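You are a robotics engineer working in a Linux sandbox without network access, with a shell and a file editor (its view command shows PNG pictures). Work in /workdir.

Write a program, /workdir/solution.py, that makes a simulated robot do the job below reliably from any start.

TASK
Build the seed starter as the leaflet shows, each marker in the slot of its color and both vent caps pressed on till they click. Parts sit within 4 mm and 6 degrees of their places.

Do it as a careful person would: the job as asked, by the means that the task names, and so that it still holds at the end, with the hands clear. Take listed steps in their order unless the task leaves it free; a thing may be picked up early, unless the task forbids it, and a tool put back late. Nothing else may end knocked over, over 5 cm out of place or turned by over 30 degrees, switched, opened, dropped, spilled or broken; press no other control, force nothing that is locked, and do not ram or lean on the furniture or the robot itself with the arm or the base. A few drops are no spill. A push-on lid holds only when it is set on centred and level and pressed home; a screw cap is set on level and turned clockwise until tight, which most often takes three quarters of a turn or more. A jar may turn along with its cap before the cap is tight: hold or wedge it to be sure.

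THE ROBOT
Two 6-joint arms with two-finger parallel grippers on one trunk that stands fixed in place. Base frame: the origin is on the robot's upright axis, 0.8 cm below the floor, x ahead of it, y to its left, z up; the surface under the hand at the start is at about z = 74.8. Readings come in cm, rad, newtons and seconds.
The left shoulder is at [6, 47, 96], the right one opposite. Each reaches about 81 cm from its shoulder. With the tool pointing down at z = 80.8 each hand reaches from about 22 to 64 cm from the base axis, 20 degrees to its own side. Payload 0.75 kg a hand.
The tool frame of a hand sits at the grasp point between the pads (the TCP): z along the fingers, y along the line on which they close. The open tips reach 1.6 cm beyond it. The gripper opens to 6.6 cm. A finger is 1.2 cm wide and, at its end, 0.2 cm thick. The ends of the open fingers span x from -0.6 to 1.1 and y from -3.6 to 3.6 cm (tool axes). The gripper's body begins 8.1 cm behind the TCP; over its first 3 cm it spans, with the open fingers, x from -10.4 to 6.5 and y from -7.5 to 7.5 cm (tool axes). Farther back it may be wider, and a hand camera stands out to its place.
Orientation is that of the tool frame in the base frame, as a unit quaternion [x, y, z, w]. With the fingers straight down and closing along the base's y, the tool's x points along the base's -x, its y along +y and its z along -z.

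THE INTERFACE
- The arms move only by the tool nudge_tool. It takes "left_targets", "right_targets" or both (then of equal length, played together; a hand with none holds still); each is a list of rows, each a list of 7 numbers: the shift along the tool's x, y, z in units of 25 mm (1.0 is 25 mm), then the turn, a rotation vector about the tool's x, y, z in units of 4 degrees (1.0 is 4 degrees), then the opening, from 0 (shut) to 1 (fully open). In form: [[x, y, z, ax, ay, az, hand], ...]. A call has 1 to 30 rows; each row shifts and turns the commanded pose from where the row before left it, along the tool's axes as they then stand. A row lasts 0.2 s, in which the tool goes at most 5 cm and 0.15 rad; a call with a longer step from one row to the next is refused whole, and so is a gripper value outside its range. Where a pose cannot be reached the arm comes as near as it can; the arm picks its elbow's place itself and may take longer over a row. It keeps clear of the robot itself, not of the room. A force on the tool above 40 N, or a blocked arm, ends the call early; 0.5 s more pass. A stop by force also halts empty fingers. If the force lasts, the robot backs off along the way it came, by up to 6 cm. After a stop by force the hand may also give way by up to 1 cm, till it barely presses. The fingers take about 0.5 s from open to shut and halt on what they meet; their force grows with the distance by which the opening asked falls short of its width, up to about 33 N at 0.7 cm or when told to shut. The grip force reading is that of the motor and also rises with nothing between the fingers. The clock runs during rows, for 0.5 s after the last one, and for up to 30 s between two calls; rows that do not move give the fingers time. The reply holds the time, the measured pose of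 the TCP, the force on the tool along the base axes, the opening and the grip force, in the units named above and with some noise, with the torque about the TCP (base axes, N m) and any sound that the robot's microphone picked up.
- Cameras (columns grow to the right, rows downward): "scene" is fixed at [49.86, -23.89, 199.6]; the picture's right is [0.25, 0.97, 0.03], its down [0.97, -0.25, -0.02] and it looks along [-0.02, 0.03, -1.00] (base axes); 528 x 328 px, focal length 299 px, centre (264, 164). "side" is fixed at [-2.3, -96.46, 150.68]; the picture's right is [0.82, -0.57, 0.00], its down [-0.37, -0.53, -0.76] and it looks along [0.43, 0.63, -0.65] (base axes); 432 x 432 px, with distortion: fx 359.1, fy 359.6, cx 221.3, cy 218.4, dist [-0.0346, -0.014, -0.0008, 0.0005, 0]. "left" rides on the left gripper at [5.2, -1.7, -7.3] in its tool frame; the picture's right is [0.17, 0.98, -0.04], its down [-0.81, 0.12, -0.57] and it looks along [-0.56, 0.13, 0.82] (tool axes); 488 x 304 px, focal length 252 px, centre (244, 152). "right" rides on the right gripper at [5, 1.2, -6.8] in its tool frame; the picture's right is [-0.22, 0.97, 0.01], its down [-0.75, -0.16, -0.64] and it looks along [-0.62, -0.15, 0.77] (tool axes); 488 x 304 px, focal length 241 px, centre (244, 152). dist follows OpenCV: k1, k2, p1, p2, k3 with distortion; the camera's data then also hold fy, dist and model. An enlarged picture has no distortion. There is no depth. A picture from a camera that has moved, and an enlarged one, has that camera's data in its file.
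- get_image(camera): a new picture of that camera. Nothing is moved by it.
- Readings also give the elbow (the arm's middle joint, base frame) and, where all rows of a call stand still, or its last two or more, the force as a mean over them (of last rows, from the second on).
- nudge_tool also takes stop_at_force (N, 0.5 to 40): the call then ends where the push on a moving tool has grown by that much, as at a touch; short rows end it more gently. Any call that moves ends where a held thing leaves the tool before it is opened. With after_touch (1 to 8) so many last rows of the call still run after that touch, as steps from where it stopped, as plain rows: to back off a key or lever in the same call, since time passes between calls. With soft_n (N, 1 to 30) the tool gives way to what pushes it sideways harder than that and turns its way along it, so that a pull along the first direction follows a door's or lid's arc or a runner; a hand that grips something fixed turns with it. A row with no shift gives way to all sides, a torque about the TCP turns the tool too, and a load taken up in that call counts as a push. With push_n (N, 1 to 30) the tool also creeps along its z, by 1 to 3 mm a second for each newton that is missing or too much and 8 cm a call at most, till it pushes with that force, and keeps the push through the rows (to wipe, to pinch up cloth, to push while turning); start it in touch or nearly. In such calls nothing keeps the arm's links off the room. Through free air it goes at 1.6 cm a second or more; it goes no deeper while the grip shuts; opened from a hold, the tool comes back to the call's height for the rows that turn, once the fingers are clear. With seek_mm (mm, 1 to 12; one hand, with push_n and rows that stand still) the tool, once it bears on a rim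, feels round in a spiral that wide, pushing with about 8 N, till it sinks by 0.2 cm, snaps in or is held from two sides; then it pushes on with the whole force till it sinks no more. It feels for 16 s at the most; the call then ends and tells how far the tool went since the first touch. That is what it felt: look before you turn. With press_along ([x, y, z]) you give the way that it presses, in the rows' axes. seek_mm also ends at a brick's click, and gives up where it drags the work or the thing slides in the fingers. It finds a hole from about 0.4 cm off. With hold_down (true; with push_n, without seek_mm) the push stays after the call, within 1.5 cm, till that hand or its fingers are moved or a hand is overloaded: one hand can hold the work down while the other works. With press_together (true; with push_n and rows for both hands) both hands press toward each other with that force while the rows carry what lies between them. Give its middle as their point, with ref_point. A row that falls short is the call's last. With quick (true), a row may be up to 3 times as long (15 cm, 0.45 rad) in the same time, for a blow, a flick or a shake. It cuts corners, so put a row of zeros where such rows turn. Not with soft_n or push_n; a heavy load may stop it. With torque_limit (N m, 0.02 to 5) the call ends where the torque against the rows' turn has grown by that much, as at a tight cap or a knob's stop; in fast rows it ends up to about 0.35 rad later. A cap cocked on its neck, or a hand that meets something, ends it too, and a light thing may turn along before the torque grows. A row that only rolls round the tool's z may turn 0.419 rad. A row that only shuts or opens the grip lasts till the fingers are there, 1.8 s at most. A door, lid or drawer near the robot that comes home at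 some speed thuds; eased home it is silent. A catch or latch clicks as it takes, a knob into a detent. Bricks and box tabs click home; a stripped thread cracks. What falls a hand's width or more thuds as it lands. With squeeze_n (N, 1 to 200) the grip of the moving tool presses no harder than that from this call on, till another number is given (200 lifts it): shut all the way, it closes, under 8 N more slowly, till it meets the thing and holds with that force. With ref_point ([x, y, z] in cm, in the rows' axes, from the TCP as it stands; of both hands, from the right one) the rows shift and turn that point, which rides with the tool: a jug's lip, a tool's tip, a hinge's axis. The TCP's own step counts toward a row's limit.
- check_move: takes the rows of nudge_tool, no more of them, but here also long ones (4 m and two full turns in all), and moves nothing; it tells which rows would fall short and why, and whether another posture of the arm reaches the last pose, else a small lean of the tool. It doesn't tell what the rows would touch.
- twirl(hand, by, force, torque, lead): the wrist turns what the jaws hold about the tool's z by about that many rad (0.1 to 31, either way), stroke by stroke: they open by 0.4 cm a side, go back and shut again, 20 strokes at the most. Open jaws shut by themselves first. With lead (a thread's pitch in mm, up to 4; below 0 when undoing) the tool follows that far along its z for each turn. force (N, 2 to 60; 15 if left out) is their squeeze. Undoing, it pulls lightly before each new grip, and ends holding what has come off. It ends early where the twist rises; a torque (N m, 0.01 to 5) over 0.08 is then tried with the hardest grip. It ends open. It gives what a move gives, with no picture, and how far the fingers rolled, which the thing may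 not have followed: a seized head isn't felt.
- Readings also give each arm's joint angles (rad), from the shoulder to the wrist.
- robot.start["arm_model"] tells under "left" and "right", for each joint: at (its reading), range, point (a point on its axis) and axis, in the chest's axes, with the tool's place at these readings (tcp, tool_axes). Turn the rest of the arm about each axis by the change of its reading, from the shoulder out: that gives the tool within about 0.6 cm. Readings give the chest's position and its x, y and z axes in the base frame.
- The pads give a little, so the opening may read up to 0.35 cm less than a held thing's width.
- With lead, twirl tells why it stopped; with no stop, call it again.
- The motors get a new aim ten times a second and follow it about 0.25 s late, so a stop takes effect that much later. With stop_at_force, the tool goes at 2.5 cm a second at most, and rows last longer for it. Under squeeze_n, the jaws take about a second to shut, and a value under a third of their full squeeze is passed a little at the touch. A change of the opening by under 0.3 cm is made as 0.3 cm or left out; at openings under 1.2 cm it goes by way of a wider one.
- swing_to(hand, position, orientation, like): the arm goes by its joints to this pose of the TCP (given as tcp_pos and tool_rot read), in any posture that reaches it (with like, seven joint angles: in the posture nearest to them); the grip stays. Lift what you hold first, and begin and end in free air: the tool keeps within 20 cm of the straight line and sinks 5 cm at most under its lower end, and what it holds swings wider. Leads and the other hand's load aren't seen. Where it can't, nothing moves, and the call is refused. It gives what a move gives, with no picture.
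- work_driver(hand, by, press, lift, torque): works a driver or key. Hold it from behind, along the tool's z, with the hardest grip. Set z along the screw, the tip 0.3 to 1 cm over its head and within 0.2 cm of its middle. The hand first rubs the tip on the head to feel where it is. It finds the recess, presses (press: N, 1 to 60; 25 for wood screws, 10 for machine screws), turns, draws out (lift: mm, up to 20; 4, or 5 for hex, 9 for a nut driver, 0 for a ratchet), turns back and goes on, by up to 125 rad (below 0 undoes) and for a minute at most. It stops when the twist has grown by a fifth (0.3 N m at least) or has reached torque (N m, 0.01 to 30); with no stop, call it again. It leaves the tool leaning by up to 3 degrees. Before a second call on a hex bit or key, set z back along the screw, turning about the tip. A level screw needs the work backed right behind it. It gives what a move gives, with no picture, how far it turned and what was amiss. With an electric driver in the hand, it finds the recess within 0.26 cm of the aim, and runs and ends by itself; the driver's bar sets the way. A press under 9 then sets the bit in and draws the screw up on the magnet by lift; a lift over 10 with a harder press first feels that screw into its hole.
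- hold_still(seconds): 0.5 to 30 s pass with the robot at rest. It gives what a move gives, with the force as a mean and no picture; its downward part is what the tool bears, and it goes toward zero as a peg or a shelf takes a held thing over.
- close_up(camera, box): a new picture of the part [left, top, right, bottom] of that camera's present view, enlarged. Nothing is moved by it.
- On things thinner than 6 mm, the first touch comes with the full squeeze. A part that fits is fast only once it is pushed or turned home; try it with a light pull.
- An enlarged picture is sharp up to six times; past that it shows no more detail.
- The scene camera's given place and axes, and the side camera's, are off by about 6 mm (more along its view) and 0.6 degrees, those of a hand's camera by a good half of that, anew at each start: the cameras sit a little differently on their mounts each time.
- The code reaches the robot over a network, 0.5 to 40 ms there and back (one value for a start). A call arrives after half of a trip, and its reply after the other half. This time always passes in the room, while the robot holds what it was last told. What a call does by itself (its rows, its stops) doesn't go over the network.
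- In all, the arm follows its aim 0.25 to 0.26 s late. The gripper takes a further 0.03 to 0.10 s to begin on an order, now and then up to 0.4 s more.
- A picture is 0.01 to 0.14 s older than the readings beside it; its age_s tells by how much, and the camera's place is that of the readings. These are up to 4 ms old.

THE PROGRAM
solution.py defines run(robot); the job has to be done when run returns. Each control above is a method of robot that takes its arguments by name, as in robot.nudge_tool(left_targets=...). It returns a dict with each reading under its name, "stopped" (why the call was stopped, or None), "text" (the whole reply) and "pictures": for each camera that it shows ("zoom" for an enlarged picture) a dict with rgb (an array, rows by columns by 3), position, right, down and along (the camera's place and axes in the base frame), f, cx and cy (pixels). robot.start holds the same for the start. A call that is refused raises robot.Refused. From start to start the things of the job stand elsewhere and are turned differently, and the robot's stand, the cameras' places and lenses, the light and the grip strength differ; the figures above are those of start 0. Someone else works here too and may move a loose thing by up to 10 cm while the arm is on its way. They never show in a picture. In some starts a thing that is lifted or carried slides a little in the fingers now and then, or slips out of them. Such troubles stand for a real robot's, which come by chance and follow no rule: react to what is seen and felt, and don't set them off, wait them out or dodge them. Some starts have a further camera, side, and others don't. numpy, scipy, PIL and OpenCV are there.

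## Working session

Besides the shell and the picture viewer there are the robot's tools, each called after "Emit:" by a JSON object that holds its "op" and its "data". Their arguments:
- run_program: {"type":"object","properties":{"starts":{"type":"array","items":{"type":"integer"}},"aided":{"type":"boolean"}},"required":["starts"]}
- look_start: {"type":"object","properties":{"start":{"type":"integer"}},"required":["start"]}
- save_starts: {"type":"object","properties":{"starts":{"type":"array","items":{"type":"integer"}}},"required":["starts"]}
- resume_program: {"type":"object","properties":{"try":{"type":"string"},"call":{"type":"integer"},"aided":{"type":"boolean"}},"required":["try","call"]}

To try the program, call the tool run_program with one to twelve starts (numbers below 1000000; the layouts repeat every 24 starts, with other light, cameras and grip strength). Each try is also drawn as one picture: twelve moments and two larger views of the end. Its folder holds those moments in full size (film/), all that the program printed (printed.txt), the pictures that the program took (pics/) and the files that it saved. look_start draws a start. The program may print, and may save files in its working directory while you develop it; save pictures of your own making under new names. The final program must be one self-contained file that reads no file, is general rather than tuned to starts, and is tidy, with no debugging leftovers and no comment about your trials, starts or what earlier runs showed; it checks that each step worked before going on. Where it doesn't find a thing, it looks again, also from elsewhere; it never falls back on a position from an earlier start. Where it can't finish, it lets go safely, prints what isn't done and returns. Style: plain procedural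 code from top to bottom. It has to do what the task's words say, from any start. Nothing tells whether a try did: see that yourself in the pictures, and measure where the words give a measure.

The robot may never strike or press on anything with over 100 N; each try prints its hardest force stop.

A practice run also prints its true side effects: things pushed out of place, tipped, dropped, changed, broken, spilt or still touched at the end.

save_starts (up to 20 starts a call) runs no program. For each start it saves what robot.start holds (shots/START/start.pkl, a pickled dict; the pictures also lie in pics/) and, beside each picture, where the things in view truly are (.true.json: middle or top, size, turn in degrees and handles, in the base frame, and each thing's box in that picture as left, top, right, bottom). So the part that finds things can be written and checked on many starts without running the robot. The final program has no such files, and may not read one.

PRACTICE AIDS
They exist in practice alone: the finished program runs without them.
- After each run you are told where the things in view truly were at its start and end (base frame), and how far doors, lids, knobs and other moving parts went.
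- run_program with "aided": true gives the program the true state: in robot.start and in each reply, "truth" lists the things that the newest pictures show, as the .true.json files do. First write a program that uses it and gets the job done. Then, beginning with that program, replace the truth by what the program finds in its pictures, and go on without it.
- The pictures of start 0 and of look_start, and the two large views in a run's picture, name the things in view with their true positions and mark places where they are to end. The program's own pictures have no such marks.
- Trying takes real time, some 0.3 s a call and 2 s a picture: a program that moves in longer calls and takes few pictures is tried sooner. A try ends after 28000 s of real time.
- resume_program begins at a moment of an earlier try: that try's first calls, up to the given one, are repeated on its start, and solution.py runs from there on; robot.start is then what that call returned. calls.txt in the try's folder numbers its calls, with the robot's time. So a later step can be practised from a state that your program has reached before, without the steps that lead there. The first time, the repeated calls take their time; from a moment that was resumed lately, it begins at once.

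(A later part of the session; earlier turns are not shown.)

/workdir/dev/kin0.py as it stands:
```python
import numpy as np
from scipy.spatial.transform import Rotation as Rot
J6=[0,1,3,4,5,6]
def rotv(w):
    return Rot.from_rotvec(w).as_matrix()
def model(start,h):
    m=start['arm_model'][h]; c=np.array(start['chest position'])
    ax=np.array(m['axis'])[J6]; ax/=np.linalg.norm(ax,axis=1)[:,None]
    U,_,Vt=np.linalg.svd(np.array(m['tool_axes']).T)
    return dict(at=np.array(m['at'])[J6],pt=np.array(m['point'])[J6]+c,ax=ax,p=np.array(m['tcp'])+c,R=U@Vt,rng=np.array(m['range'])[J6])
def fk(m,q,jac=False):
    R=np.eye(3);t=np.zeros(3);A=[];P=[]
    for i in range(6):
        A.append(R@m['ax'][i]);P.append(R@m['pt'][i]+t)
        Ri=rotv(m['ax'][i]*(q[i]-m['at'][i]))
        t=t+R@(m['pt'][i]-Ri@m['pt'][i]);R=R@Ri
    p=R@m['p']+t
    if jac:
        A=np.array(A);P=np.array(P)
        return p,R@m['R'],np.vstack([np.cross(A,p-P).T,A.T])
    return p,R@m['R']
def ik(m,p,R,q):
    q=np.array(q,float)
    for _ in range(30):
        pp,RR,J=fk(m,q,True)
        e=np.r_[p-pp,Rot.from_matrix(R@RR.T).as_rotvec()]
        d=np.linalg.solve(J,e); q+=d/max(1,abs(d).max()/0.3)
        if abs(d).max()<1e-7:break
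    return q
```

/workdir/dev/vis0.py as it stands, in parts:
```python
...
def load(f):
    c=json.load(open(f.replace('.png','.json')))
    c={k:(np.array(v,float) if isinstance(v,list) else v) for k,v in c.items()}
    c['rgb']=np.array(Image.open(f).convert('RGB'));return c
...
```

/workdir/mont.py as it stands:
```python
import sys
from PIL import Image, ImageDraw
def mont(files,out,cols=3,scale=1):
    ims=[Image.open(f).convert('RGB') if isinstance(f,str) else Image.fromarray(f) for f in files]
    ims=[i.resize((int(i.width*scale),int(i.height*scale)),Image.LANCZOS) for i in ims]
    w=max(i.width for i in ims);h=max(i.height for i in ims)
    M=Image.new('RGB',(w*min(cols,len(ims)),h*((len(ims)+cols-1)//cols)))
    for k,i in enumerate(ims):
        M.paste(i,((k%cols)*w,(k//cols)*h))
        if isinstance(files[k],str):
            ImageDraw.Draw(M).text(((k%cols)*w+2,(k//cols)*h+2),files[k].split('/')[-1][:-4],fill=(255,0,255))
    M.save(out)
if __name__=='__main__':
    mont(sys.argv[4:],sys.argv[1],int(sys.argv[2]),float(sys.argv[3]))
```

```bash
cd /workdir && cat src/e_plan.py
```

```text
# ---------------------------------------------------------------- planning grips and paths

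# For each kind of part, in the leaflet's order: what takes it, where, at what height, and how deep it goes in.
SEATS = {
    "leg": ("reservoir", SOCKETS, 0.3, 1.44), "deck": ("reservoir", [(0, 0)], 4.3, 1.2),
    "pot": ("deck", HOLES, -4.0, 4.5), "marker": ("deck", SLOTS, 0.5, 1.18),
    "dome": ("deck", [(0, 0)], 0.5, 5.6), "cap": ("dome", RINGS, 7.25, 0.8),
}
PINCH = np.array([0.3, 0.0, 0.9])
HOVER = pose(-4.5 * UP)
LEANS = np.arange(-6, 10) * 0.125
RELAY_COST = 2.0
MAP_CORNER, MAP_CELLS, CELL = np.array([-30.0, -100.0]), (650, 950), 0.2
HAND_BODY = np.array([(x, y, -7.9) for x in (-1.9, 0, 1.9) for y in np.linspace(-7.5, 7.5, 9)]
                     + [(x, y, -9.6) for x in (-10.5, -8.5, -6.5, -4) for y in (-2.3, 0, 2.3)]
                     + [(x, y, z) for x in (4, 6.2) for y in (-2.5, 0, 2.5) for z in (-6.8, -9)]
                     + [(x, y, z) for x in (-2.6, 0, 2.6) for y in (-5, -2.5, 0, 2.5, 5) for z in (-5.5,)]
                     + [(x, y, z) for x in (-3, 3) for y in (-3, 3) for z in (-14, -20)])


def pose_of(thing):
    return pose_of(thing["host"]) @ thing["seat"] if thing.get("host") else thing["pose"]


def put(thing, T):
    """Note where a thing is; whatever it is built into goes with it."""
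    if thing.get("host"):
        put(thing["host"], T @ inv(thing["seat"]))
    else:
        thing["pose"] = T


def all_of(world, *kinds):
    return [thing for thing in world["things"] if thing["kind"] in kinds]


def loose(world, *kinds):
    return [thing for thing in all_of(world, *kinds) if not thing.get("host")]


def seat_poses(world, kind):
    _, places, height, _ = SEATS[kind]
    return [sized(world, flat(x, y, height)) for x, y in places]


def suits(thing, number):
    return thing["kind"] != "marker" or thing["colour"] == COLOURS[number]


def grips_for(world, kind):
    """Ways to hold a part. Each lists tool poses in the part's frame that are alike by the part's symmetry."""
    around, both, crosswise = np.arange(24) * np.pi / 12, np.array([0, np.pi]), np.pi / 2
    holds = {  # where the pads pinch, turn of the hand, width between the pads, drawback
        "leg": [((0, 0, 3.25), 0, 1.4, 0)], "pot": [((0, 0, 5.7), 0, 5.0, 0)], "cap": [((0, 0, 1.0), 0, 3.2, 0)],
        "marker": [((0, 0, 4.6), 0, 0.3, 0)],
        "deck": [((0, 0, 1.7), 0, 0.8, 0), ((0, 0, 1.7), crosswise, 5.0, 0.6)],
        "dome": [((0, 0, 8.4), 0, 1.5, 0), ((0, 0, 8.4), crosswise, 4.3, 0.5)],
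        "reservoir": [((x, 9.1, 1.9), 0, 0.8, abs(x) / 25) for x in (-9, -4.5, 0, 4.5, 9)]
        + [((12.6, y, 1.9), crosswise, 0.8, abs(y) / 25) for y in (-6.5, 0, 6.5)],
    }[kind]
    grips = []
    for (point, yaw, width, drawback), lean in itertools.product(holds, LEANS):
        grip = hand_pose(np.multiply(point, world["scale"]), yaw, lean) @ pose(-PINCH)
        grips.append({"poses": swivel(around if kind in ("leg", "pot", "cap") else both) @ grip,
                      "width": width * world["scale"], "cost": drawback + (6 if kind == "marker" else 2.5) * lean ** 2})
    return grips


def map_cells(points):
    return ((points[..., :2] - MAP_CORNER) / CELL).round().astype(np.int32).clip(0, np.array(MAP_CELLS, np.int32) - 1)


def map_value(grid, points):
    cells = map_cells(points)
    return grid[cells[..., 0], cells[..., 1]]


def paint(grid, corners, value):
    return cv2.fillConvexPoly(grid, cv2.convexHull(map_cells(corners)[:, ::-1].copy()), float(value))


def widened(grid, reach):
    return cv2.dilate(grid, cv2.getStructuringElement(cv2.MORPH_ELLIPSE, (2 * round(reach / CELL) + 1,) * 2))


def lumps_of(world, thing):
    return [carry(pose_of(thing), lump * world["scale"]) for lump in LUMPS[thing["kind"]]]


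def map_room(world, leaflet):
    """Heights of what is fixed, and the part of the table that the things standing on it prove to be there."""
    corners = np.vstack([lump for thing in world["things"] for lump in lumps_of(world, thing)])
    world["top"] = widened(paint(np.zeros(MAP_CELLS, np.uint8), corners, 1), 0.6)
    trunk = block(20, 59, [83.5], x=-5)
    room = paint(np.full(MAP_CELLS, world["table"], np.float32), trunk, 83.5)
    if leaflet is not None:
        a, b, c, _ = cv2.boxPoints(cv2.minAreaRect(np.float32(leaflet[:, :2])))
        back = max([unit(b - a), unit(a - b), unit(c - b), unit(b - c)], key=lambda way: way[0])
        depth = (np.moveaxis(np.indices(MAP_CELLS), 0, -1) * CELL + MAP_CORNER) @ back - (leaflet[:, :2] @ back).min()
        sheet = paint(np.zeros(MAP_CELLS, np.uint8), np.vstack([leaflet[:, :2], leaflet[:, :2] + 25 * back]), 1)
        room += np.float32(sheet * np.clip(1.2 * depth, 0, 25))
    open_air = paint(np.ones(MAP_CELLS, np.uint8), np.vstack([corners, trunk]), 0)
    room[cv2.distanceTransform(open_air, cv2.DIST_L2, 3) * CELL > 10] = 130
    world["room"] = room


def height_maps(world, without=None):
    """Heights of everything, widened a little for the fingers, and more and more for the hand."""
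    heights = np.zeros(MAP_CELLS, np.float32)
    lumps = [lump for thing in world["things"] if thing is not without for lump in lumps_of(world, thing)]
    for lump in sorted(lumps, key=lambda lump: lump[:, 2].max()):
        paint(heights, lump, lump[:, 2].max())
    return [widened(np.maximum(heights, world["room"]), reach) for reach in (0.2, 0.7, 1.4)]


def headroom(heights, poses, points):
    points = carry_all(poses, points)
    return (points[..., 2] - map_value(heights, points)).min(-1)


def finger_points(opening):
    shares = np.array([0, 0.12, 0.25, 0.4, 0.6, 0.8, 1])[:, None, None]
    return np.vstack([((1 - shares) * part["corners"][:4] + shares * part["corners"][4:]).reshape(-1, 3) for part in finger_shape(opening)])


def strain(arm, poses):
    """How awkward tool poses are for an arm; endless where it cannot take them."""
    q = angles_for(arm, poses)
    room = np.minimum(q - LOWEST, HIGHEST - q)
    cost = 6 * (np.clip(0.35 - room, 0, None) ** 2).sum(-1) + 0.08 * q[..., 3] ** 2 + 0.02 * q[..., 5] ** 2
    return np.where(room.min(-1) < 0, np.inf, cost)


def hand_cost(arm, maps, poses, opening, lift):
    """Cost of working at these tool poses with the jaws so far open, and of lifting from them."""
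    cost = np.maximum.reduce([strain(arm, poses), strain(arm, poses @ HOVER), strain(arm, raised(poses, lift))])
    able = np.isfinite(cost)
    if able.any():
        fingers = finger_points(min(opening, FULL_OPENING))
        clear = (headroom(maps[0], poses[able], fingers) > 0.05) & (headroom(maps[2], poses[able], HAND_BODY) > 0.5)
        tight = (headroom(maps[1], poses[able], fingers) < 0.05) * 0.5 + (headroom(maps[2], poses[able], fingers) < 0.05) * 0.15
        cost[able] += np.where(clear, tight, np.inf)
    return cost


def cost_table(world, maps, grips, places, slack, lift):
    """Costs by place, arm, grip and pose of that grip."""
    return np.stack([np.stack([hand_cost(arm, maps, np.array(places)[:, None] @ grip["poses"], grip["width"] + slack, lift)
                               + grip["cost"] / 2 for grip in grips], 1) for arm in world["arms"]], 1)


def best_transfer(world, thing, grips, start, end, place):
    """The cheapest arm and grip for taking a thing to a place, given the cost tables of both ends."""
    total = start.min(-1) + end.min(-1)
    a, g = np.unravel_index(total.argmin(), total.shape)
    taken, left = grips[g]["poses"][[start[a, g].argmin(), end[a, g].argmin()]]
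    return {"cost": total[a, g], "thing": thing, "arm": world["arms"][a], "grip": taken, "width": grips[g]["width"],
            "place": place @ left @ inv(taken)}


def free_spots(world, thing, maps):
    """Poses in which a thing can stand on the table with room around it."""
    large = thing["kind"] in ("deck", "dome")
    x, y, yaw = np.meshgrid(np.arange(20, 70, 3.0), np.arange(-70, 60, 3.0), np.arange(0, 3.1, 0.26) if large else 0)
    spots = flat(x.ravel(), y.ravel(), world["table"], yaw.ravel())
    half = LUMPS[thing["kind"]][0].max(0) * world["scale"] + (0 if large else 0.8)
    under = carry_all(spots, np.array([(u, v, 0) for u in np.linspace(-1, 1, 13) for v in np.linspace(-1, 1, 9)]) * half)
    vacant = (maps[2] < world["table"] + 0.2) & (world["top"] > 0) & (world["reserved"] == 0)
    return spots[map_value(vacant, under).all(-1)]


def plan_relay(world, thing, places):
    """Plan to stand a thing on a free spot from which some arm can take it to one of the places."""
    maps, grips = height_maps(world, thing), grips_for(world, thing["kind"])
    spots = free_spots(world, thing, maps)
    if not len(spots):
        return {"cost": np.inf}
    way = size(spots[:, :2, 3] - pose_of(thing)[:2, 3]) + size(spots[:, :2, 3] - np.mean(places, 0)[:2, 3])
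    nearest = np.argsort(way)[:150]
    start = cost_table(world, maps, grips, [pose_of(thing)], 1.8, 3)[0]
    end = cost_table(world, maps, grips, places, 0.8, SEATS[thing["kind"]][3] + 2).min((0, -1))
    between = cost_table(world, maps, grips, spots[nearest], 1.8, 3)
    total = (start.min(-1) + between.min(-1)).min((1, 2)) + (end + between.min(-1)).min((1, 2)) + way[nearest] / 60
    plan = best_transfer(world, thing, grips, start, between[total.argmin()], spots[nearest[total.argmin()]])
    return dict(plan, cost=total.min() + RELAY_COST, number=None)


def plan_next(world, kind, numbers):
    """Plan the next move toward filling the seats with these numbers."""
    host, grips = all_of(world, SEATS[kind][0])[0], grips_for(world, kind)
    places = [pose_of(host) @ seat_poses(world, kind)[number] for number in numbers]
    plans = []
    for thing in loose(world, kind):
        maps = height_maps(world, thing)
        start = cost_table(world, maps, grips, [pose_of(thing)], 1.8, 3)[0]
        ends = cost_table(world, maps, grips, places, 0.8, SEATS[kind][3] + 2)
        plans.append([dict(best_transfer(world, thing, grips, start, end, place), number=number)
                      for number, end, place in zip(numbers, ends, places)])
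    costs = [[min(plan["cost"], 2 * RELAY_COST) if suits(plan["thing"], plan["number"]) else 99 for plan in row] for row in plans]
    matched = [plans[row][column] for row, column in zip(*linear_sum_assignment(costs)) if costs[row][column] < 99] if plans else []
    for plan in sorted(matched, key=lambda plan: (plan["cost"] > 2 * RELAY_COST, plan["arm"]["parked"], -plan["cost"])):
        if plan["cost"] > 2 * RELAY_COST:
            plan = min(plan, plan_relay(world, plan["thing"], [places[numbers.index(plan["number"])]]), key=lambda plan: plan["cost"])
        if np.isfinite(plan["cost"]):
            return plan
    return None


def reach_cost(arm, wrists):
    """A quick stand-in for strain that goes by the wrist's distance alone."""
    spare = sum(arm["links"][:2]) - size(wrists - arm["shoulder"])
    return np.where(spare < 1.8, np.inf, np.clip(1 - spare / 6, 0, 1) ** 2)


def building_cost(world, sites):
    """How hard the whole job would be with the reservoir at each of these sites."""
    total, frames = np.zeros(len(sites)), {"reservoir": sites}
    for kind, (host, _, _, depth) in SEATS.items():
        grips, seats, things = grips_for(world, kind), seat_poses(world, kind), loose(world, kind)
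        frames[kind] = frames[host] @ seats[0]
        ends = np.zeros((len(sites), len(seats), 2, len(grips)))
        for (n, seat), (a, arm), (g, grip) in itertools.product(enumerate(seats), enumerate(world["arms"]), enumerate(grips)):
            wrists = (raised(seat, depth + 2) @ grip["poses"] @ pose(-arm["links"][2] * UP))[:, :3, 3]
            ends[:, n, a, g] = reach_cost(arm, carry_all(frames[host], wrists)).min(-1) + grip["cost"] / 2
        detour = ends.min((2, 3)) + {"marker": 30, "deck": 12, "dome": 8}.get(kind, RELAY_COST)
        costs = np.zeros((len(sites), len(things), len(seats)))
        for row, thing in enumerate(things):
            start = cost_table(world, height_maps(world, thing), grips, [pose_of(thing)], 1.8, 3)[0].min(-1)
            costs[:, row] = np.minimum((ends + start).min((2, 3)), detour).clip(0, 40)
            costs[:, row, [not suits(thing, number) for number in range(len(seats))]] = 99
        total += [table[linear_sum_assignment(table)].sum() for table in costs]
    return total


def plan_site(world):
    """Where to slide the reservoir so that the arms reach all its seats, and the small things in the way."""
    reservoir, half = all_of(world, "reservoir")[0], np.array([13.0, 9.5]) * world["scale"]
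    x, y, yaw = np.meshgrid(np.arange(-24, 7, 1.5), np.arange(-18, 19, 1.5), np.arange(-7, 8) * 0.2)
    moves = np.c_[x.ravel(), y.ravel(), yaw.ravel()]
    here = np.r_[reservoir["pose"][:2, 3], yaw_of(reservoir["pose"])]
    ways = here + np.linspace(0, 1, 9)[:, None] * moves[:, None]
    ways = flat(ways[..., 0], ways[..., 1], world["table"], ways[..., 2])
    cost = size(moves * [1, 1, 15]) / 25 + moves.any(1) * 1.5
    cost[moves.any(1) & ~map_value(world["top"], carry_all(ways[:, -1], block(*half - 1.5, [0]))).all(-1)] = np.inf
    ways, cost = ways[np.isfinite(cost)], cost[np.isfinite(cost)]
    others, backward, blocks = [thing for thing in world["things"] if thing is not reservoir], inv(ways), []
    for thing in others:
        beyond = abs(carry_all(backward, lumps_of(world, thing)[0])[..., :2]) - half + 1
        gaps = size(beyond.clip(0)).min(-1) - 1
        blocks.append(gaps.min(1) < min(1.3, gaps[0, 0] - 0.1))
        cost += np.where(blocks[-1], RELAY_COST if thing["kind"] in ("leg", "pot", "cap") else np.inf, 0)
    able = np.flatnonzero(np.isfinite(cost))
    cost[able] += building_cost(world, ways[able, -1])
    grips = grips_for(world, "reservoir")
    for index in np.argsort(cost)[:min(len(able), 60)]:
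        if np.allclose(ways[index, 0], ways[index, -1]):
            break
        staying = [thing for thing, blocked in zip(others, blocks) if not blocked[index]]
        table = cost_table(world, height_maps(dict(world, things=staying)), grips, ways[index], 1.8, 1).max(0)
        a, g, k = np.unravel_index(table.argmin(), table.shape)
        if table.min() < 2:
            return {"thing": reservoir, "arm": world["arms"][a], "grip": grips[g]["poses"][k], "width": grips[g]["width"],
                    "way": ways[index], "blocking": [thing for thing, blocked in zip(others, blocks) if blocked[index]]}
    return None
```

```bash
cd /workdir && cat dev/s3.py dev/p1.py dev/exp3.py dev/tr.py dev/dims.py; ls pics | head -80; ls dev
```

```text
from dims import *
from tr import truth
import time
M=pickle.load(open('/workdir/dev/M.pkl','rb'));ims=[];OUT={}
for s in map(int,sys.argv[1:]):
    t0=time.time();v=make_picture(M[s]);T=truth(s%24);contrast_maps(v)
    w=dict(table=T[0]['foot_top_z'][0],scale=1.,unsure=1)
    w['scale']=find_scale(w,v)
    items=[];free=np.ones_like(v['table']);sc=w['scale'];txt=''
    for th in(dict(kind='reservoir'),dict(kind='deck',colours=COLOURS),dict(kind='dome')):
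        r=find_dome(w,v,free) if th['kind']=='dome' else find_frame(w,v,th);r=r or (print('NOT FOUND',th) or dict(pose=flat(80,-40,75),share=0));th['pose']=r['pose'];items.append(th);txt+=' %.2f'%r['share']
        free&=cv2.dilate(covered(v,[l*sc for l in LUMPS[th['kind']]],r['pose']),np.ones((7,7)))==0
    free&=v['table'];L=find_leaflet(w,v,free);free&=cv2.fillPoly(np.zeros(free.shape,np.uint8),[np.int32(project(v,L))],1)==0
    pots=find_small(w,v,free,v['clay'],[dict(kind='pot')],2.5)
    for p in pots[:6]:free&=covered(v,[l*sc for l in LUMPS['pot']],p['pose'])==0
    R,h=find_rack(w,v,free,COLOURS)
    items+=[dict(kind='marker',colour=c,pose=R@flat((k[0]-2.5)*RACK_PITCH*sc,0,.8*sc)) for c,k in h.items()]
    free&=covered(v,[block(13,1,[0,6.4])*sc],R)==0
    sm=find_small(w,v,free,v['pale'],[dict(kind='leg'),dict(kind='cap')],1.2)
    legs=[x for x in sm if x['kind']=='leg'];caps=[x for x in sm if x['kind']=='cap']
    f=lambda l,n:' '.join('%d%s'%(100*x['score'],'L'*int(tilt_of(x['pose'])>1))+'|'*(i==n-1) for i,x in enumerate(l[:n+1]))
    print(s,'s%.3f'%(sc/T[0]['size'][0]*26),txt,'P',f(pots,6),'L',f(legs,4),'C',f(caps,2),''.join(c[0] for c in sorted(h,key=lambda c:h[c][0])),[int(100*k[1]) for k in h.values()],'%.0fs'%(time.time()-t0))
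    pickle.dump(pots+sm,open(f'/tmp/c{s}.pkl','wb'))
    items+=pots[:6]+legs[:4]+caps[:2]
    im=v['rgb'].astype(np.uint8);im[~v['table']]//=2
    for th in items:
        for p in trace(v,shape_of(w,th),th['pose'],3)[1]:cv2.circle(im,tuple(p.round().astype(int).tolist()),2,(255,0,255),-1)
    cv2.polylines(im,[np.int32(project(v,L))],True,(0,0,255),4)
    Image.fromarray(im).save(f'/workdir/pics/sv{s}.png');pickle.dump((w,items+[dict(kind='rack',pose=R)],L),open(f'/workdir/dev/sv{s}.pkl','wb'))
from dims import *
import time
class R:pass
for s in map(int,sys.argv[1:]):
    t0=time.time();w,items,L=pickle.load(open(f'/workdir/dev/sv{s}.pkl','rb'));r=R();r.start=pickle.load(open(f'/workdir/shots/{s%24}/start.pkl','rb'))
    w.update(things=items,arms=[make_arm(r,h) for h in('left','right')],reserved=np.zeros(MAP_CELLS,np.uint8));map_room(w,L)
    p=plan_site(w);res=items[0];txt='%d %.0fs '%(s%24,time.time()-t0)
    if p:
        txt+='%s>%s %s[%s] '%(twist(res['pose'])[:2].round(),np.r_[p['way'][-1][:2,3],np.degrees(yaw_of(inv(res['pose'])@p['way'][-1]))].round(),p['arm']['side'][0],''.join(t['kind'][0] for t in p['blocking']))
        for T in p['way']:paint(w['reserved'],carry(T,block(15,11.5,[0])),1)
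        for t in p['blocking']:
            q=plan_relay(w,t,[raised(p['way'][-1],8)])
            if np.isfinite(q['cost']):t['pose']=q['place']
            else:txt+='STUCK '
        res['pose']=p['way'][-1]
    for kind in SEATS:
        nums=list(range(len(SEATS[kind][1])));txt+=kind[:2]+':'
        for _ in range(14):
            if not nums:break
            q=plan_next(w,kind,nums)
            if q is None:
                t=loose(w,kind)[0];G=grips_for(w,kind);m=height_maps(w,t);H=pose_of(all_of(w,SEATS[kind][0])[0])
                txt+='\n  FAIL %s %s %s'%([round(size(t['pose'][:2,3]-a['shoulder'][:2])) for a in w['arms']],(np.argwhere(np.isfinite(cost_table(w,m,G,[t['pose']],1.8,3)[0].min(-1)))-[0,6]).tolist(),(np.argwhere(np.isfinite(cost_table(w,m,G,[H@seat_poses(w,kind)[nums[0]]],.8,3)[0].min(-1)))-[0,6]).tolist()[:6]);break
            t=q['thing'];txt+='%s%d'%(q['arm']['side'][0].upper(),round((np.pi-tilt_of(q['grip']))/.125))+'x'*int(kind[0]=='d' and q['width']>3)
            if q['number'] is None:t['pose']=q['place'];txt+='~'
            else:t['host']=all_of(w,SEATS[kind][0])[0];t['seat']=inv(pose_of(t['host']))@q['place'];nums.remove(q['number'])
        txt+=' '
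    print(txt.replace('.','').replace('R0','r').replace('L0','l'),'%.0fs'%(time.time()-t0),flush=True)

def proj(c,P):
    d=np.array(P,float)-c['position']; z=d@np.array(c['along'])
    return np.stack([c['cx']+c['f']*(d@np.array(c['right']))/z,c['cy']+c['f']*(d@np.array(c['down']))/z],-1)
def run(robot):
    arms={s:make_arm(robot,s) for s in('left','right')}
    for s,a in arms.items():
        sg=1 if s=='left' else -1
        swing(a,hand_pose((6,22*sg,102),-sg*np.pi/2))
    c=robot.get_image(camera='scene')['pictures']['scene']
    H,W=c['rgb'].shape[:2]
    k=10/(c['f']/(c['position'][2]-75))
    X,Y=np.meshgrid(np.arange(14,80,2.),np.arange(-84,60,2.))
    uv=proj(c,np.c_[X.ravel(),Y.ravel(),np.full(X.size,75)])
    uv=uv[(uv>0).all(1)&(uv<[W,H]).all(1)]
    lo=uv.min(0);size=np.array([W,H])/k
    cells=np.unique(((uv-lo)//(size*.98)).astype(int),axis=0)
    for cell in cells:
        a=np.minimum(lo+cell*size*.98,[W,H]-size)
        robot.close_up(camera='scene',box=[*map(float,a),*map(float,a+size)])
    if 'side' in robot.start['pictures']: robot.get_image(camera='side')
    print(len(cells),W,H,round(k,1))
import json,glob
def truth(s):
    seen={}
    for f in sorted(glob.glob(f'/workdir/shots/{s}/pics/*.true.json')):
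        for t in json.load(open(f))['things']:
            t.pop('box',None); seen[json.dumps(t)]=t
    return list(seen.values())
import os;os.environ['OMP_NUM_THREADS']=os.environ['OPENBLAS_NUM_THREADS']='1'
import sys,glob,json,pickle;sys.path[:0]=['/workdir/dev','/workdir']
for _f in sorted(glob.glob('/workdir/src/[a-y]_*.py')): exec(compile(open(_f).read(),_f,'exec'))
from PIL import Image
from mont import mont
np.set_printoptions(precision=3,suppress=True,linewidth=170)
def loadpic(f):
    d=json.load(open(f[:-3]+'json'));d['rgb']=np.array(Image.open(f).convert('RGB'));return make_picture(d)
def scaled(shape,s): return [dict(p,corners=p['corners']*s) for p in shape]
def draw(pic,items,k=1):
    im=cv2.resize(pic['rgb'].astype(np.uint8),None,fx=k,fy=k,interpolation=cv2.INTER_CUBIC)
    for shape,T in items:
        for p in trace(pic,shape,T,4/k)[1]:
            u,v=((p+.5)*k-.5).round().astype(int);im[v,u]=(255,0,255)
    return im
def refine(build,g,free,views,s,slack=(2,2,2,.1,.1,.1),rounds=(8,5,3,2),sig=.3,anchor=None):
    """views: list of [pictures, T, scale?]"""
    g=dict(g);g0=np.array([g[k] for k in free])
    for reach in rounds:
        obs=[]
        for v in views:
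            sv=v[2] if len(v)>2 else s
            shape=scaled(build(g),sv);r=fit(v[0],shape,v[1],slack,(reach,),guess=anchor);v[1]=r['pose'];o=[]
            for pic in v[0]:
                P,px,n,pc=trace(pic,shape,v[1])
                if not len(P):continue
                gap,fall=find_edges(pic,shape,px,n,pc,reach+1);ok=fall>.07;e=px+gap[:,None]*n
                o+=[(pic,i,e[ok&(pc==i)]) for i in set(pc[ok])]
            obs.append(o)
        def res(v,o,gg,d):
            shape=scaled(build(gg),v[2] if len(v)>2 else s) if not isinstance(gg,list) else gg
            return np.concatenate([outside(silhouette(pic,v[1]@pose(d[:3],d[3:]),shape[i]['corners']),e) for pic,i,e in o])
        Js=[]
        for v,o in zip(views,obs):
            sh=scaled(build(g),v[2] if len(v)>2 else s)
            r0=res(v,o,sh,np.zeros(6))
            Js.append((r0,np.array([(res(v,o,dict(g,**{k:g[k]+.003}),np.zeros(6))-r0)/.003 for k in free]).T,np.array([(res(v,o,sh,1e-3*e)-r0)/1e-3 for e in np.eye(6)]).T))
        n=len(free);N=n+6*len(views);x=np.zeros(N)
        for it in range(6):
            A=np.diag(np.r_[np.full(n,sig**-2),np.tile(np.array(slack,float)**-2,len(views))]);b=np.zeros(N);b[:n]=(g0-[g[k] for k in free])/sig**2;allr=[]
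            if anchor is not None:b[n:]=np.concatenate([twist(inv(v[1])@anchor)/np.array(slack)**2 for v in views])
            for j,(r0,Jg,Jp) in enumerate(Js):
                ix=np.r_[:n,n+6*j:n+6*j+6];J=np.c_[Jg,Jp];r=r0+J@x[ix];w=1/(1+(r/max(.6,reach/2))**2);allr.append(r)
                A[np.ix_(ix,ix)]+=J.T@(J*w[:,None]);b[ix]-=J.T@(w*r0)
            x=np.linalg.solve(A,b)
        for k,d in zip(free,x):g[k]+=d
        for j,v in enumerate(views):v[1]=v[1]@pose(x[n+6*j:][:3],x[n+6*j:][3:6])
    sd=np.sqrt(np.diag(np.linalg.inv(A)))
    print(' '.join('%s=%.3f(%.0f)'%(k,g[k],1000*e) for k,e in zip(free,sd)),'| med',np.round([np.median(abs(r)) for r in allr],2)[:12])
    return g
def P(n,run='012_start0'): return loadpic(glob.glob(f'/workdir/runs/{run}/pics/{n:03d}_*.png')[0])
a.png
all0.png
all1.png
b.png
sv24.png
sv25.png
sv26.png
sv27.png
sv28.png
sv29.png
sv30.png
sv31.png
sv32.png
sv33.png
sv34.png
sv35.png
sv36.png
sv37.png
sv38.png
sv39.png
sv40.png
sv41.png
sv42.png
sv43.png
sv44.png
sv45.png
sv46.png
sv47.png
M.pkl
V.pkl
an1.py
an10.py
an11.py
an12.py
an2.py
an3.py
an4.py
an5.py
an6.py
an7.py
an8.py
an9.py
base0.py
cal_005_start0.pkl
cal_005_start3.pkl
cal_005_start7.pkl
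dims.py
ed.py
exp2.py
exp3.py
exp4.py
exp5.py
exp6.py
exp7.py
exp_cal.py
fit0.py
kin0.py
m2.py
m3.py
m_finger.py
m_parts.py
mos.py
p1.py
s1.py
s2.py
s3.py
s4.py
sv24.pkl
sv25.pkl
sv26.pkl
sv27.pkl
sv28.pkl
sv29.pkl
sv30.pkl
sv31.pkl
sv32.pkl
sv33.pkl
sv34.pkl
sv35.pkl
sv36.pkl
sv37.pkl
sv38.pkl
sv39.pkl
sv40.pkl
sv41.pkl
sv42.pkl
sv43.pkl
sv44.pkl
sv45.pkl
sv46.pkl
sv47.pkl
tr.py
vis0.py
```

View /workdir/start0/pics/000_side.png

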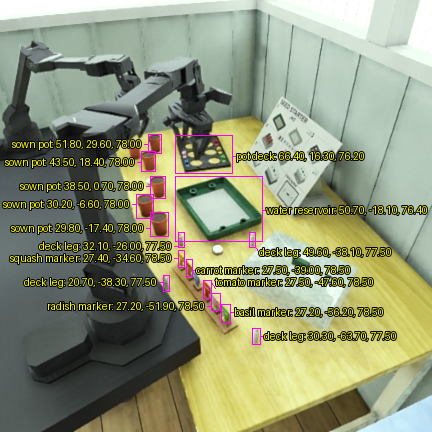

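View /workdir/pics/sv24.png

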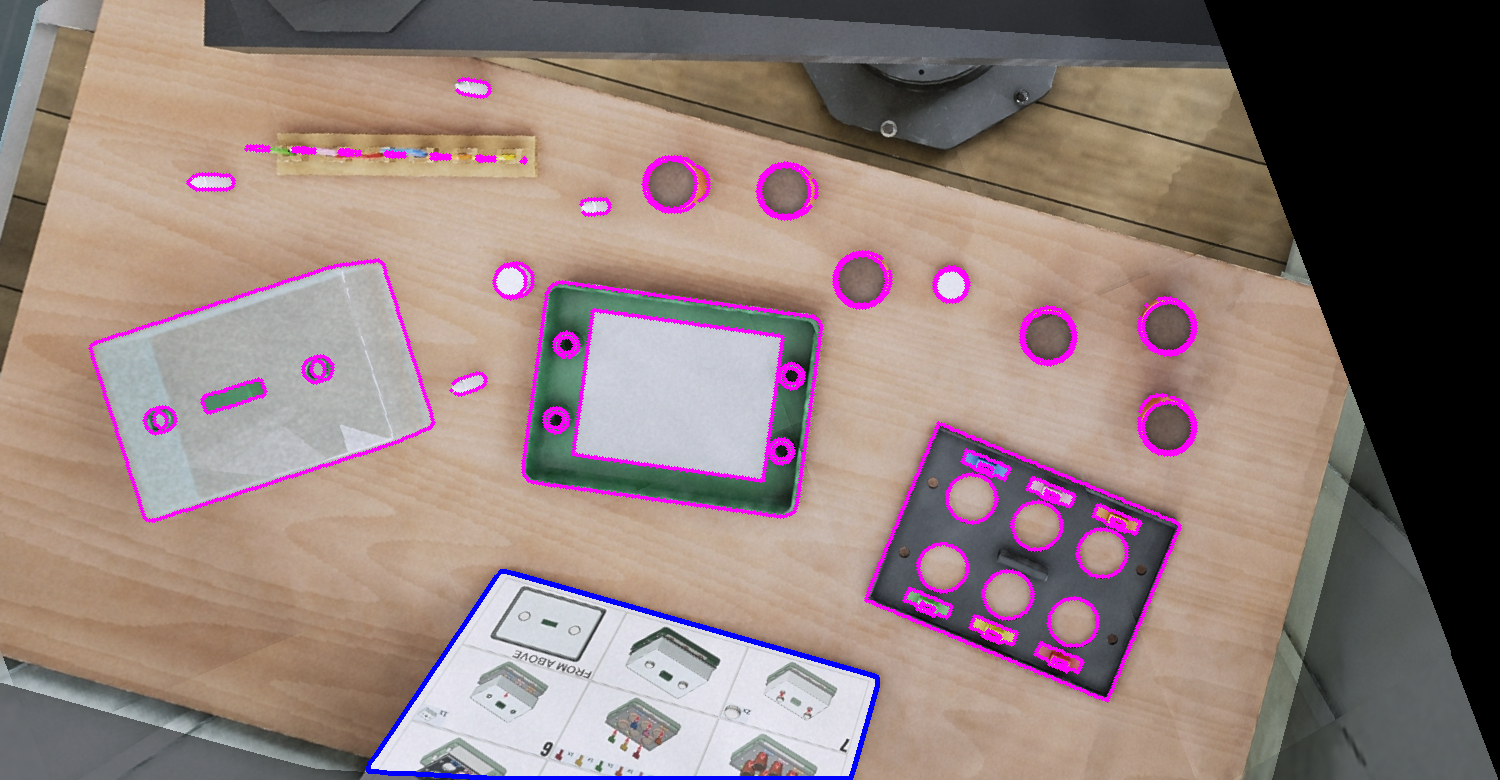

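```bash
cd /workdir && cat dev/exp7.py dev/m_finger.py; cat dev/exp5.py | head -60; ls runs
```

```text
def run(robot):
    arms={s:make_arm(robot,s) for s in('left','right')}
    swing(arms['left'],hand_pose((6,22,102),-np.pi/2))
    a=arms['right'];T=hand_pose((40,-10,88),.5,0.1);swing(a,T)
    def peck(G,tag):
        side=pose((-.7,.7,0))
        send(a,[raised(G,1.5),side@raised(G,3),side@raised(G,3),raised(G,3),raised(G,2),raised(G,1),raised(G,.5),raised(G,.2),G])
        robot.note(tag,G,a['read'])
    for i in range(6): peck(T,'same')
    for k,tag in enumerate('xyz'):
        for i in range(18): peck(pose(np.eye(3)[k]*.017*i)@T,tag)
    for k,tag in enumerate(('rx','ry')):
        for i in range(24): peck(pose(T[:3,3],np.eye(3)[k]*.001*i)@pose(-T[:3,3])@T,tag)
from dims import *
def build(g,w=6.6):
    out=[]
    for s in(1,-1):
        c=[(x,s*(w/2+y),1.6) for x in(g['xa'],g['xb']) for y in(g['y0'],g['y0']+g['t0'])]
        c+=[(x,s*(w/2+y),-3.0) for x in(g['Xa'],g['Xb']) for y in(g['y1'],g['t1'])]
        out.append(piece(c,'dark'))
    return out
g=dict(xa=-.23,xb=.77,y0=0,t0=.25,Xa=-2.2,Xb=1.6,y1=.6,t1=2.5)
views=[];sh=[];SL=(.4,.4,.4,.006,.006,.006)
for s in list(range(24))+[24,25,48,49,1010,500003]:
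    st=pickle.load(open(f'/workdir/shots/{s}/start.pkl','rb'))
    for h in('left','right'):
        pic=make_picture(st['pictures'][h]);T=pose(st[h+'_tcp_pos'],Rotation.from_quat(st[h+'_tool_rot']).as_rotvec())
        pic['place']=inv(T)@pic['place'];pic['screens'].append(silhouette(pic,np.eye(4),block(8,12,[-2.5,-2.6],x=-4.8)*[1,1,1])) if 0 else 0
        r=max((fit([pic],build(g),search(pic,build(g),pose((0,0,z)),1.0),SL,(6,4,3,2),guess=np.eye(4)) for z in(-.6,0,.6)),key=lambda r:r['count'])
        sh.append(r['share'])
        views.append([[pic],r['pose']])
g=refine(build,g,['y0','xa','xb','t0','Xa','Xb','y1','t1'],views,1,np.array(SL)/2,(4,3,2,2,2),anchor=np.eye(4),sig=1)
tw=np.array([twist(v[1]) for v in views]);print(tw.mean(0),tw.std(0))
print(np.array([twist(inv(v[0][0]['place'])@inv(v[1])@v[0][0]['place']) for v in views]).std(0))
mont([draw(v[0][0],[(build(g),v[1])]) for v in views[:6]],'/workdir/pics/a.png',3)

def proj(c,P):
    d=np.array(P,float)-c['position']; z=d@np.array(c['along'])
    return np.stack([c['cx']+c['f']*(d@np.array(c['right']))/z,c['cy']+c['f']*(d@np.array(c['down']))/z],-1)
def run(robot):
    np.set_printoptions(precision=2,suppress=True,linewidth=170)
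    arms={s:make_arm(robot,s) for s in('left','right')}
    swing(arms['left'],hand_pose((6,22,102),-np.pi/2))
    a=arms['right'];c=robot.start['pictures']['scene']
    def zoom(P,k):
        size=np.array([528,328])/k;lo=proj(c,P)-size/2
        robot.close_up(camera='scene',box=[*map(float,lo),*map(float,lo+size)]);robot.note('tool',a['read'])
    for roll in(0,np.pi/2,-np.pi/2):
        T=hand_pose((52,-12,112),1.2,np.pi/2)@flat(0,0,0,roll)
        swing(a,T);send(a,[T]*3);zoom(carry(a['read'],(0,0,-11)),3.2);zoom(carry(a['read'],(0,0,-3)),8)
    swing(a,hand_pose((66,-30,90),.28,.4))
    for x,y,yaw,lean in((64,-36,.18,.3),(42,-40,.19,0)):
        a['opening']=0
        send(a,joint_path(a,hand_pose((x,y,92),yaw,lean)))
        for z in(80,78,77,76.5,76,75.5,75,74,73):
            T=hand_pose((x,y,z),yaw,lean)
            r=send(a,joint_path(a,T,least=3)+[T]*3)
            print(z,a['read'][:3,3],a['force'],((inverse(a,T)-a['q'])*1000).round(),r['stopped'])
            if r['stopped']:break
        for d in((0,.5,0),(0,1,0),(0,2,0),(0,0,0),(0,-1,0),(0,0,0),(1,0,0),(2,0,0),(0,0,0),(-1,0,0)):
            U=pose(d)@T
            r=send(a,joint_path(a,U,least=3)+[U]*3)
            print(d,a['read'][:3,3],a['force'],((inverse(a,U)-a['q'])*1000).round(),r['stopped'])
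        send(a,joint_path(a,hand_pose((x,y,92),yaw,lean)))
003_start0
004_start0
005_start0
005_start3
005_start7
007_start0
007_start7
008_start0
009_start0
009_start3
009_start7
010_start24
010_start25
010_start26
010_start27
010_start28
010_start29
010_start30
010_start31
010_start32
010_start33
010_start34
010_start35
011_start36
011_start37
011_start38
011_start39
011_start40
011_start41
011_start42
011_start43
011_start44
011_start45
011_start46
011_start47
012_start0
013_start0
014_start0
014_start3
015_start0
015_start3
```

```bash
cd /workdir && ls runs/012_start0/pics/*.png | wc -l && python3 mont.py pics/a.png 4 0.8 $(ls runs/012_start0/pics/*_right.png | head -16) && cat dev/exp4.py | head -40; cat dev/fit0.py | head -50; python3 - <<'E'
import pickle
L=pickle.load(open('/workdir/runs/013_start0/log.pkl','rb'))
for c in L['log']:
    if c['name']=='nudge_tool' and c.get('r',{}).get('stopped'):print(c['r']['text']);print(c['r'].keys());break
for c in L['log']:
    if c['name']=='swing_to':print(c['kw'],c['r']['text']);break
E
```

```text
43

def proj(c,P):
    d=np.array(P,float)-c['position']; z=d@np.array(c['along'])
    return np.stack([c['cx']+c['f']*(d@np.array(c['right']))/z,c['cy']+c['f']*(d@np.array(c['down']))/z],-1)
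def run(robot):
    arms={s:make_arm(robot,s) for s in('left','right')}
    def park(s):
        sg=1 if s=='left' else -1
        swing(arms[s],hand_pose((6,22*sg,102),-sg*np.pi/2))
    for s in arms: park(s)
    Z=74.8
    def view(s,P,dyaw,lean,back,up,ks,yaw=None):
        a=arms[s];P=np.array(P,float);az=np.arctan2(*(P-a['shoulder'])[1::-1])+dyaw if yaw is None else yaw
        T=hand_pose(P+[-back*np.cos(az),-back*np.sin(az),up+1],az,lean)
        H=raised(T,max(0,94-T[2,3]))
        send(a,joint_path(a,raised(a['command'],max(0,94-a['command'][2,3]))))
        send(a,joint_path(a,H));r=send(a,joint_path(a,T)+[T]*3)
        if r['stopped'] or not a['in_step']: print(P,r['text'][:150]);swing(a,raised(a['read'],3))
        c=robot.get_image(camera=s)['pictures'][s]
        u,v=proj(c,P)
        for k in ks:
            size=np.array([488,304])/k;lo=np.clip([u,v]-size/2,0,[488,304]-size)
            robot.close_up(camera=s,box=[*map(float,lo),*map(float,lo+size)])
    send(arms['right'],joint_path(arms['right'],hand_pose((36,-40,100),0.2)))
    view('right',(49.6,-38.1,Z+2.7),0,.75,2,3,[1.6])      # leg
    view('right',(38.8,-33.9,Z+.6),0,.6,2,8,[2.5])      # cap
    view('right',(38.8,-33.9,Z+.6),0,0,2,5,[2.5])
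    view('right',(27.5,-47.6,Z+3.5),0,.3,1.5,5,[1.5])      # marker
    view('right',(27.5,-47.6,Z+3.5),0,.6,4,4,[1.5],yaw=-2.3)
    view('right',(27.4,-34.6,Z+2.5),0,.5,3,6,[1.5],yaw=-1.57)
    view('right',(49.4,-56.4,Z+8),0,.6,3,5,[1.5])      # dome
    view('right',(49.4,-56.4,Z+8),0,-.3,0,14,[1.5])
    view('right',(47.3,-49.9,Z+8),0,.5,2,5,[3])
    view('right',(49.4,-56.4,Z+4),0,.85,17,8,[1.2],yaw=0.3)
    send(arms['right'],joint_path(arms['right'],hand_pose((36,-40,100),0.2)));park('right')
    send(arms['left'],joint_path(arms['left'],hand_pose((36,30,100),-.4)))
    view('left',(43.5,18.4,Z+3.2),0,.8,5,3,[1.5])
    view('left',(43.5,18.4,Z+6.2),0,0,2,4,[1.5])
    view('left',(66.4,16.3,Z+1),0,.4,8,8,[2,4])
    view('left',(59.6,19.1,Z+1),0,.7,2,5,[2,4])
import numpy as np,cv2
from vis0 import *
from kin0 import *
from scipy.optimize import least_squares
def rect(a,b,z,n=1.0,cut=0,c=(0,0),N=None):
    P=[];T=[]
    for (x0,y0,x1,y1,k) in((-a+cut,-b,a-cut,-b,N[0]),(a,-b+cut,a,b-cut,N[1]),(a-cut,b,-a+cut,b,N[0]),(-a,b-cut,-a,-b+cut,N[1])):
        t=(np.arange(k)+.5)/k;L=np.hypot(x1-x0,y1-y0)
        P.append(np.c_[c[0]+x0+(x1-x0)*t,c[1]+y0+(y1-y0)*t,np.full(k,z)]);T.append(np.tile([(x1-x0)/L,(y1-y0)/L,0],(k,1)))
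    return np.vstack(P),np.vstack(T)
def circ(x,y,z,r,n=24):
    a=np.arange(n)*2*np.pi/n
    return np.c_[x+r*np.cos(a),y+r*np.sin(a),np.full(n,z)],np.c_[-np.sin(a),np.cos(a),0*a]
def cam_of(c):
    U,_,Vt=np.linalg.svd(np.c_[c['right'],c['down'],c['along']]);return U@Vt,np.array(c['position'])
def pr(c,R,t,P):
    d=(P-t)@R;z=np.maximum(d[:,2],.1)
    return np.c_[c['cx']-.5+c['f']*d[:,0]/z,c['cy']-.5+c['f']*d[:,1]/z]
def search(img,mask,uv,n,pol,rng):
    k=np.arange(-rng-1,rng+1.01,.5)
    S=(uv[:,None]+k[None,:,None]*n[:,None]).astype(np.float32)
    v=cv2.remap(img,S[...,0],S[...,1],cv2.INTER_LINEAR,borderMode=cv2.BORDER_REPLICATE)
    ok=cv2.remap(mask,S[...,0],S[...,1],cv2.INTER_NEAREST)
    g=np.zeros_like(v);g[:,2:-2]=(v[:,4:]-v[:,:-4])*pol[:,None]
    g*=ok
    i=np.argmax(g*np.exp(-.5*(k/rng)**2),1).clip(1,len(k)-2);r=np.arange(len(uv))
    a,b,c=g[r,i-1],g[r,i],g[r,i+1]
    off=k[i]+.5*np.clip(.5*(a-c)/np.minimum(a-2*b+c,-1e-6),-1,1)
    return off,b*(ok[:,len(k)//2]>0)
def fit(c,img,mask,R,t,P,T,pol,ranges,thr=.15,vis=None):
    for rng in ranges:
        uv=pr(c,R,t,P);d=pr(c,R,t,P+.01*T)-uv;d/=np.linalg.norm(d,axis=1)[:,None]+1e-12;n=np.c_[-d[:,1],d[:,0]]
        off,g=search(img,mask,uv,n,pol,rng);ok=g>thr
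        if vis is not None: ok&=vis(t)
        if ok.sum()<10:return None
        tgt=uv+off[:,None]*n
        f=lambda x:np.r_[((pr(c,rotv(x[:3])@R,t+x[3:],P[ok])-tgt[ok])*n[ok]).sum(1),x[3:]*.1*rng,x[:3]]
        s=least_squares(f,np.zeros(6),loss='cauchy',f_scale=max(.4,rng/6),max_nfev=15)
        R=rotv(s.x[:3])@R;t=t+s.x[3:]
    return R,t,ok,tgt,n,s.fun[:-6]
def resmodel(g):
    parts=[(rect(g['ma'],g['mb'],.32,N=(30,24)),-1),(rect(g['a'],g['b'],g['h'],cut=1.2,N=(30,24)),1)]
    for sx in(1,-1):
        for sy in(1,-1): parts.append((circ(sx*g['sx'],sy*g['sy'],g['sh'],g['sr']),1))
    return np.vstack([p[0][0] for p in parts]),np.vstack([p[0][1] for p in parts]),np.concatenate([np.full(len(p[0][0]),p[1]) for p in parts]),np.concatenate([np.full(len(p[0][0]),min(i,2)) for i,p in enumerate(parts)])
clock: 31.2
left_tcp_pos: [6.02, 21.95, 101.58]
left_tool_rot: [0.703, 0.711, 0.005, -0.006]
left_force: [-1.2, -0.9, 0.5]
left_ft_torque: [0.08, -0.02, 0.06]
left_width: 6.6
left_finger_force: 0.2
left_joint angles: [1.569, -0.335, 0.0, 2.063, 0.002, 1.429, 0.009]
left_elbow: [5.99, 51.2, 126.3]
right_tcp_pos: [64.13, -36.23, 76.42]
right_tool_rot: [-0.091, 0.984, 0.01, 0.151]
right_force: [1.7, 0.4, 1.1]
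right_ft_torque: [-0.03, 0.03, 0.06]
right_width: 0.0
right_finger_force: 0.1
right_joint angles: [0.187, 0.888, 0.0, 1.197, -0.012, 0.752, 0.01]
right_elbow: [32.6, -41.98, 110.3]
right joints allow a turn about the tool's z of: [2.967, -2.967]
chest position: [0.01, -0.01, 96.0]
chest axes: [[1.0, 0.0001, 0.0], [-0.0001, 1.0, 0.0], [0.0, 0.0, 1.0]]
stops so far: 1, the hardest at 40 N
stopped in row 4 (right hand): the force on the tool passed its limit at 40 N (the readings are from after the stop); the commanded pose is now the measured one
dict_keys(['stopped', 'text', 'clock', 'left_tcp_pos', 'left_tool_rot', 'left_force', 'left_ft_torque', 'left_width', 'left_finger_force', 'left_joint angles', 'left_elbow', 'right_tcp_pos', 'right_tool_rot', 'right_force', 'right_ft_torque', 'right_width', 'right_finger_force', 'right_joint angles', 'right_elbow', "right joints allow a turn about the tool's z of", 'chest position', 'chest axes', 'stops so far', 'stopped in row 4 (right hand)', 'pictures'])
{'hand': 'left', 'position': [6.0, 22.0, 102.0], 'orientation': [0.7071067811865475, 0.7071067811865475, -4.3297802811774664e-17, 4.3297802811774664e-17], 'like': [1.5707963267948966, -0.35000322175133647, 0.0, 2.063213500261648, 3.0388423351341985e-49, 1.4283823750794817, -3.62624053899432e-33]} clock: 2.0
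left_tcp_pos: [6.1, 21.9, 101.63]
left_tool_rot: [0.703, 0.712, 0.007, -0.006]
left_force: [-0.1, -5.2, 2.4]
left_ft_torque: [0.12, 0.06, 0.11]
left_width: 6.6
left_finger_force: 0.1
left_joint angles: [1.569, -0.333, 0.0, 2.061, -0.002, 1.431, 0.01]
left_elbow: [5.99, 51.2, 126.3]
right_tcp_pos: [37.53, -26.42, 106.07]
right_tool_rot: [-0.002, 1.0, -0.005, -0.007]
right_force: [3.3, 2.1, 2.3]
right_ft_torque: [-0.01, 0.07, 0.0]
right_width: 6.6
right_finger_force: 0.0
right_joint angles: [0.578, 0.068, 0.0, 1.485, 0.0, 1.606, 0.574]
right_elbow: [12.71, -42.63, 125.51]
chest position: [-0.0, -0.0, 96.01]
chest axes: [[1.0, 0.0, 0.0], [0.0, 1.0, 0.0], [0.0, 0.0, 1.0]]
```

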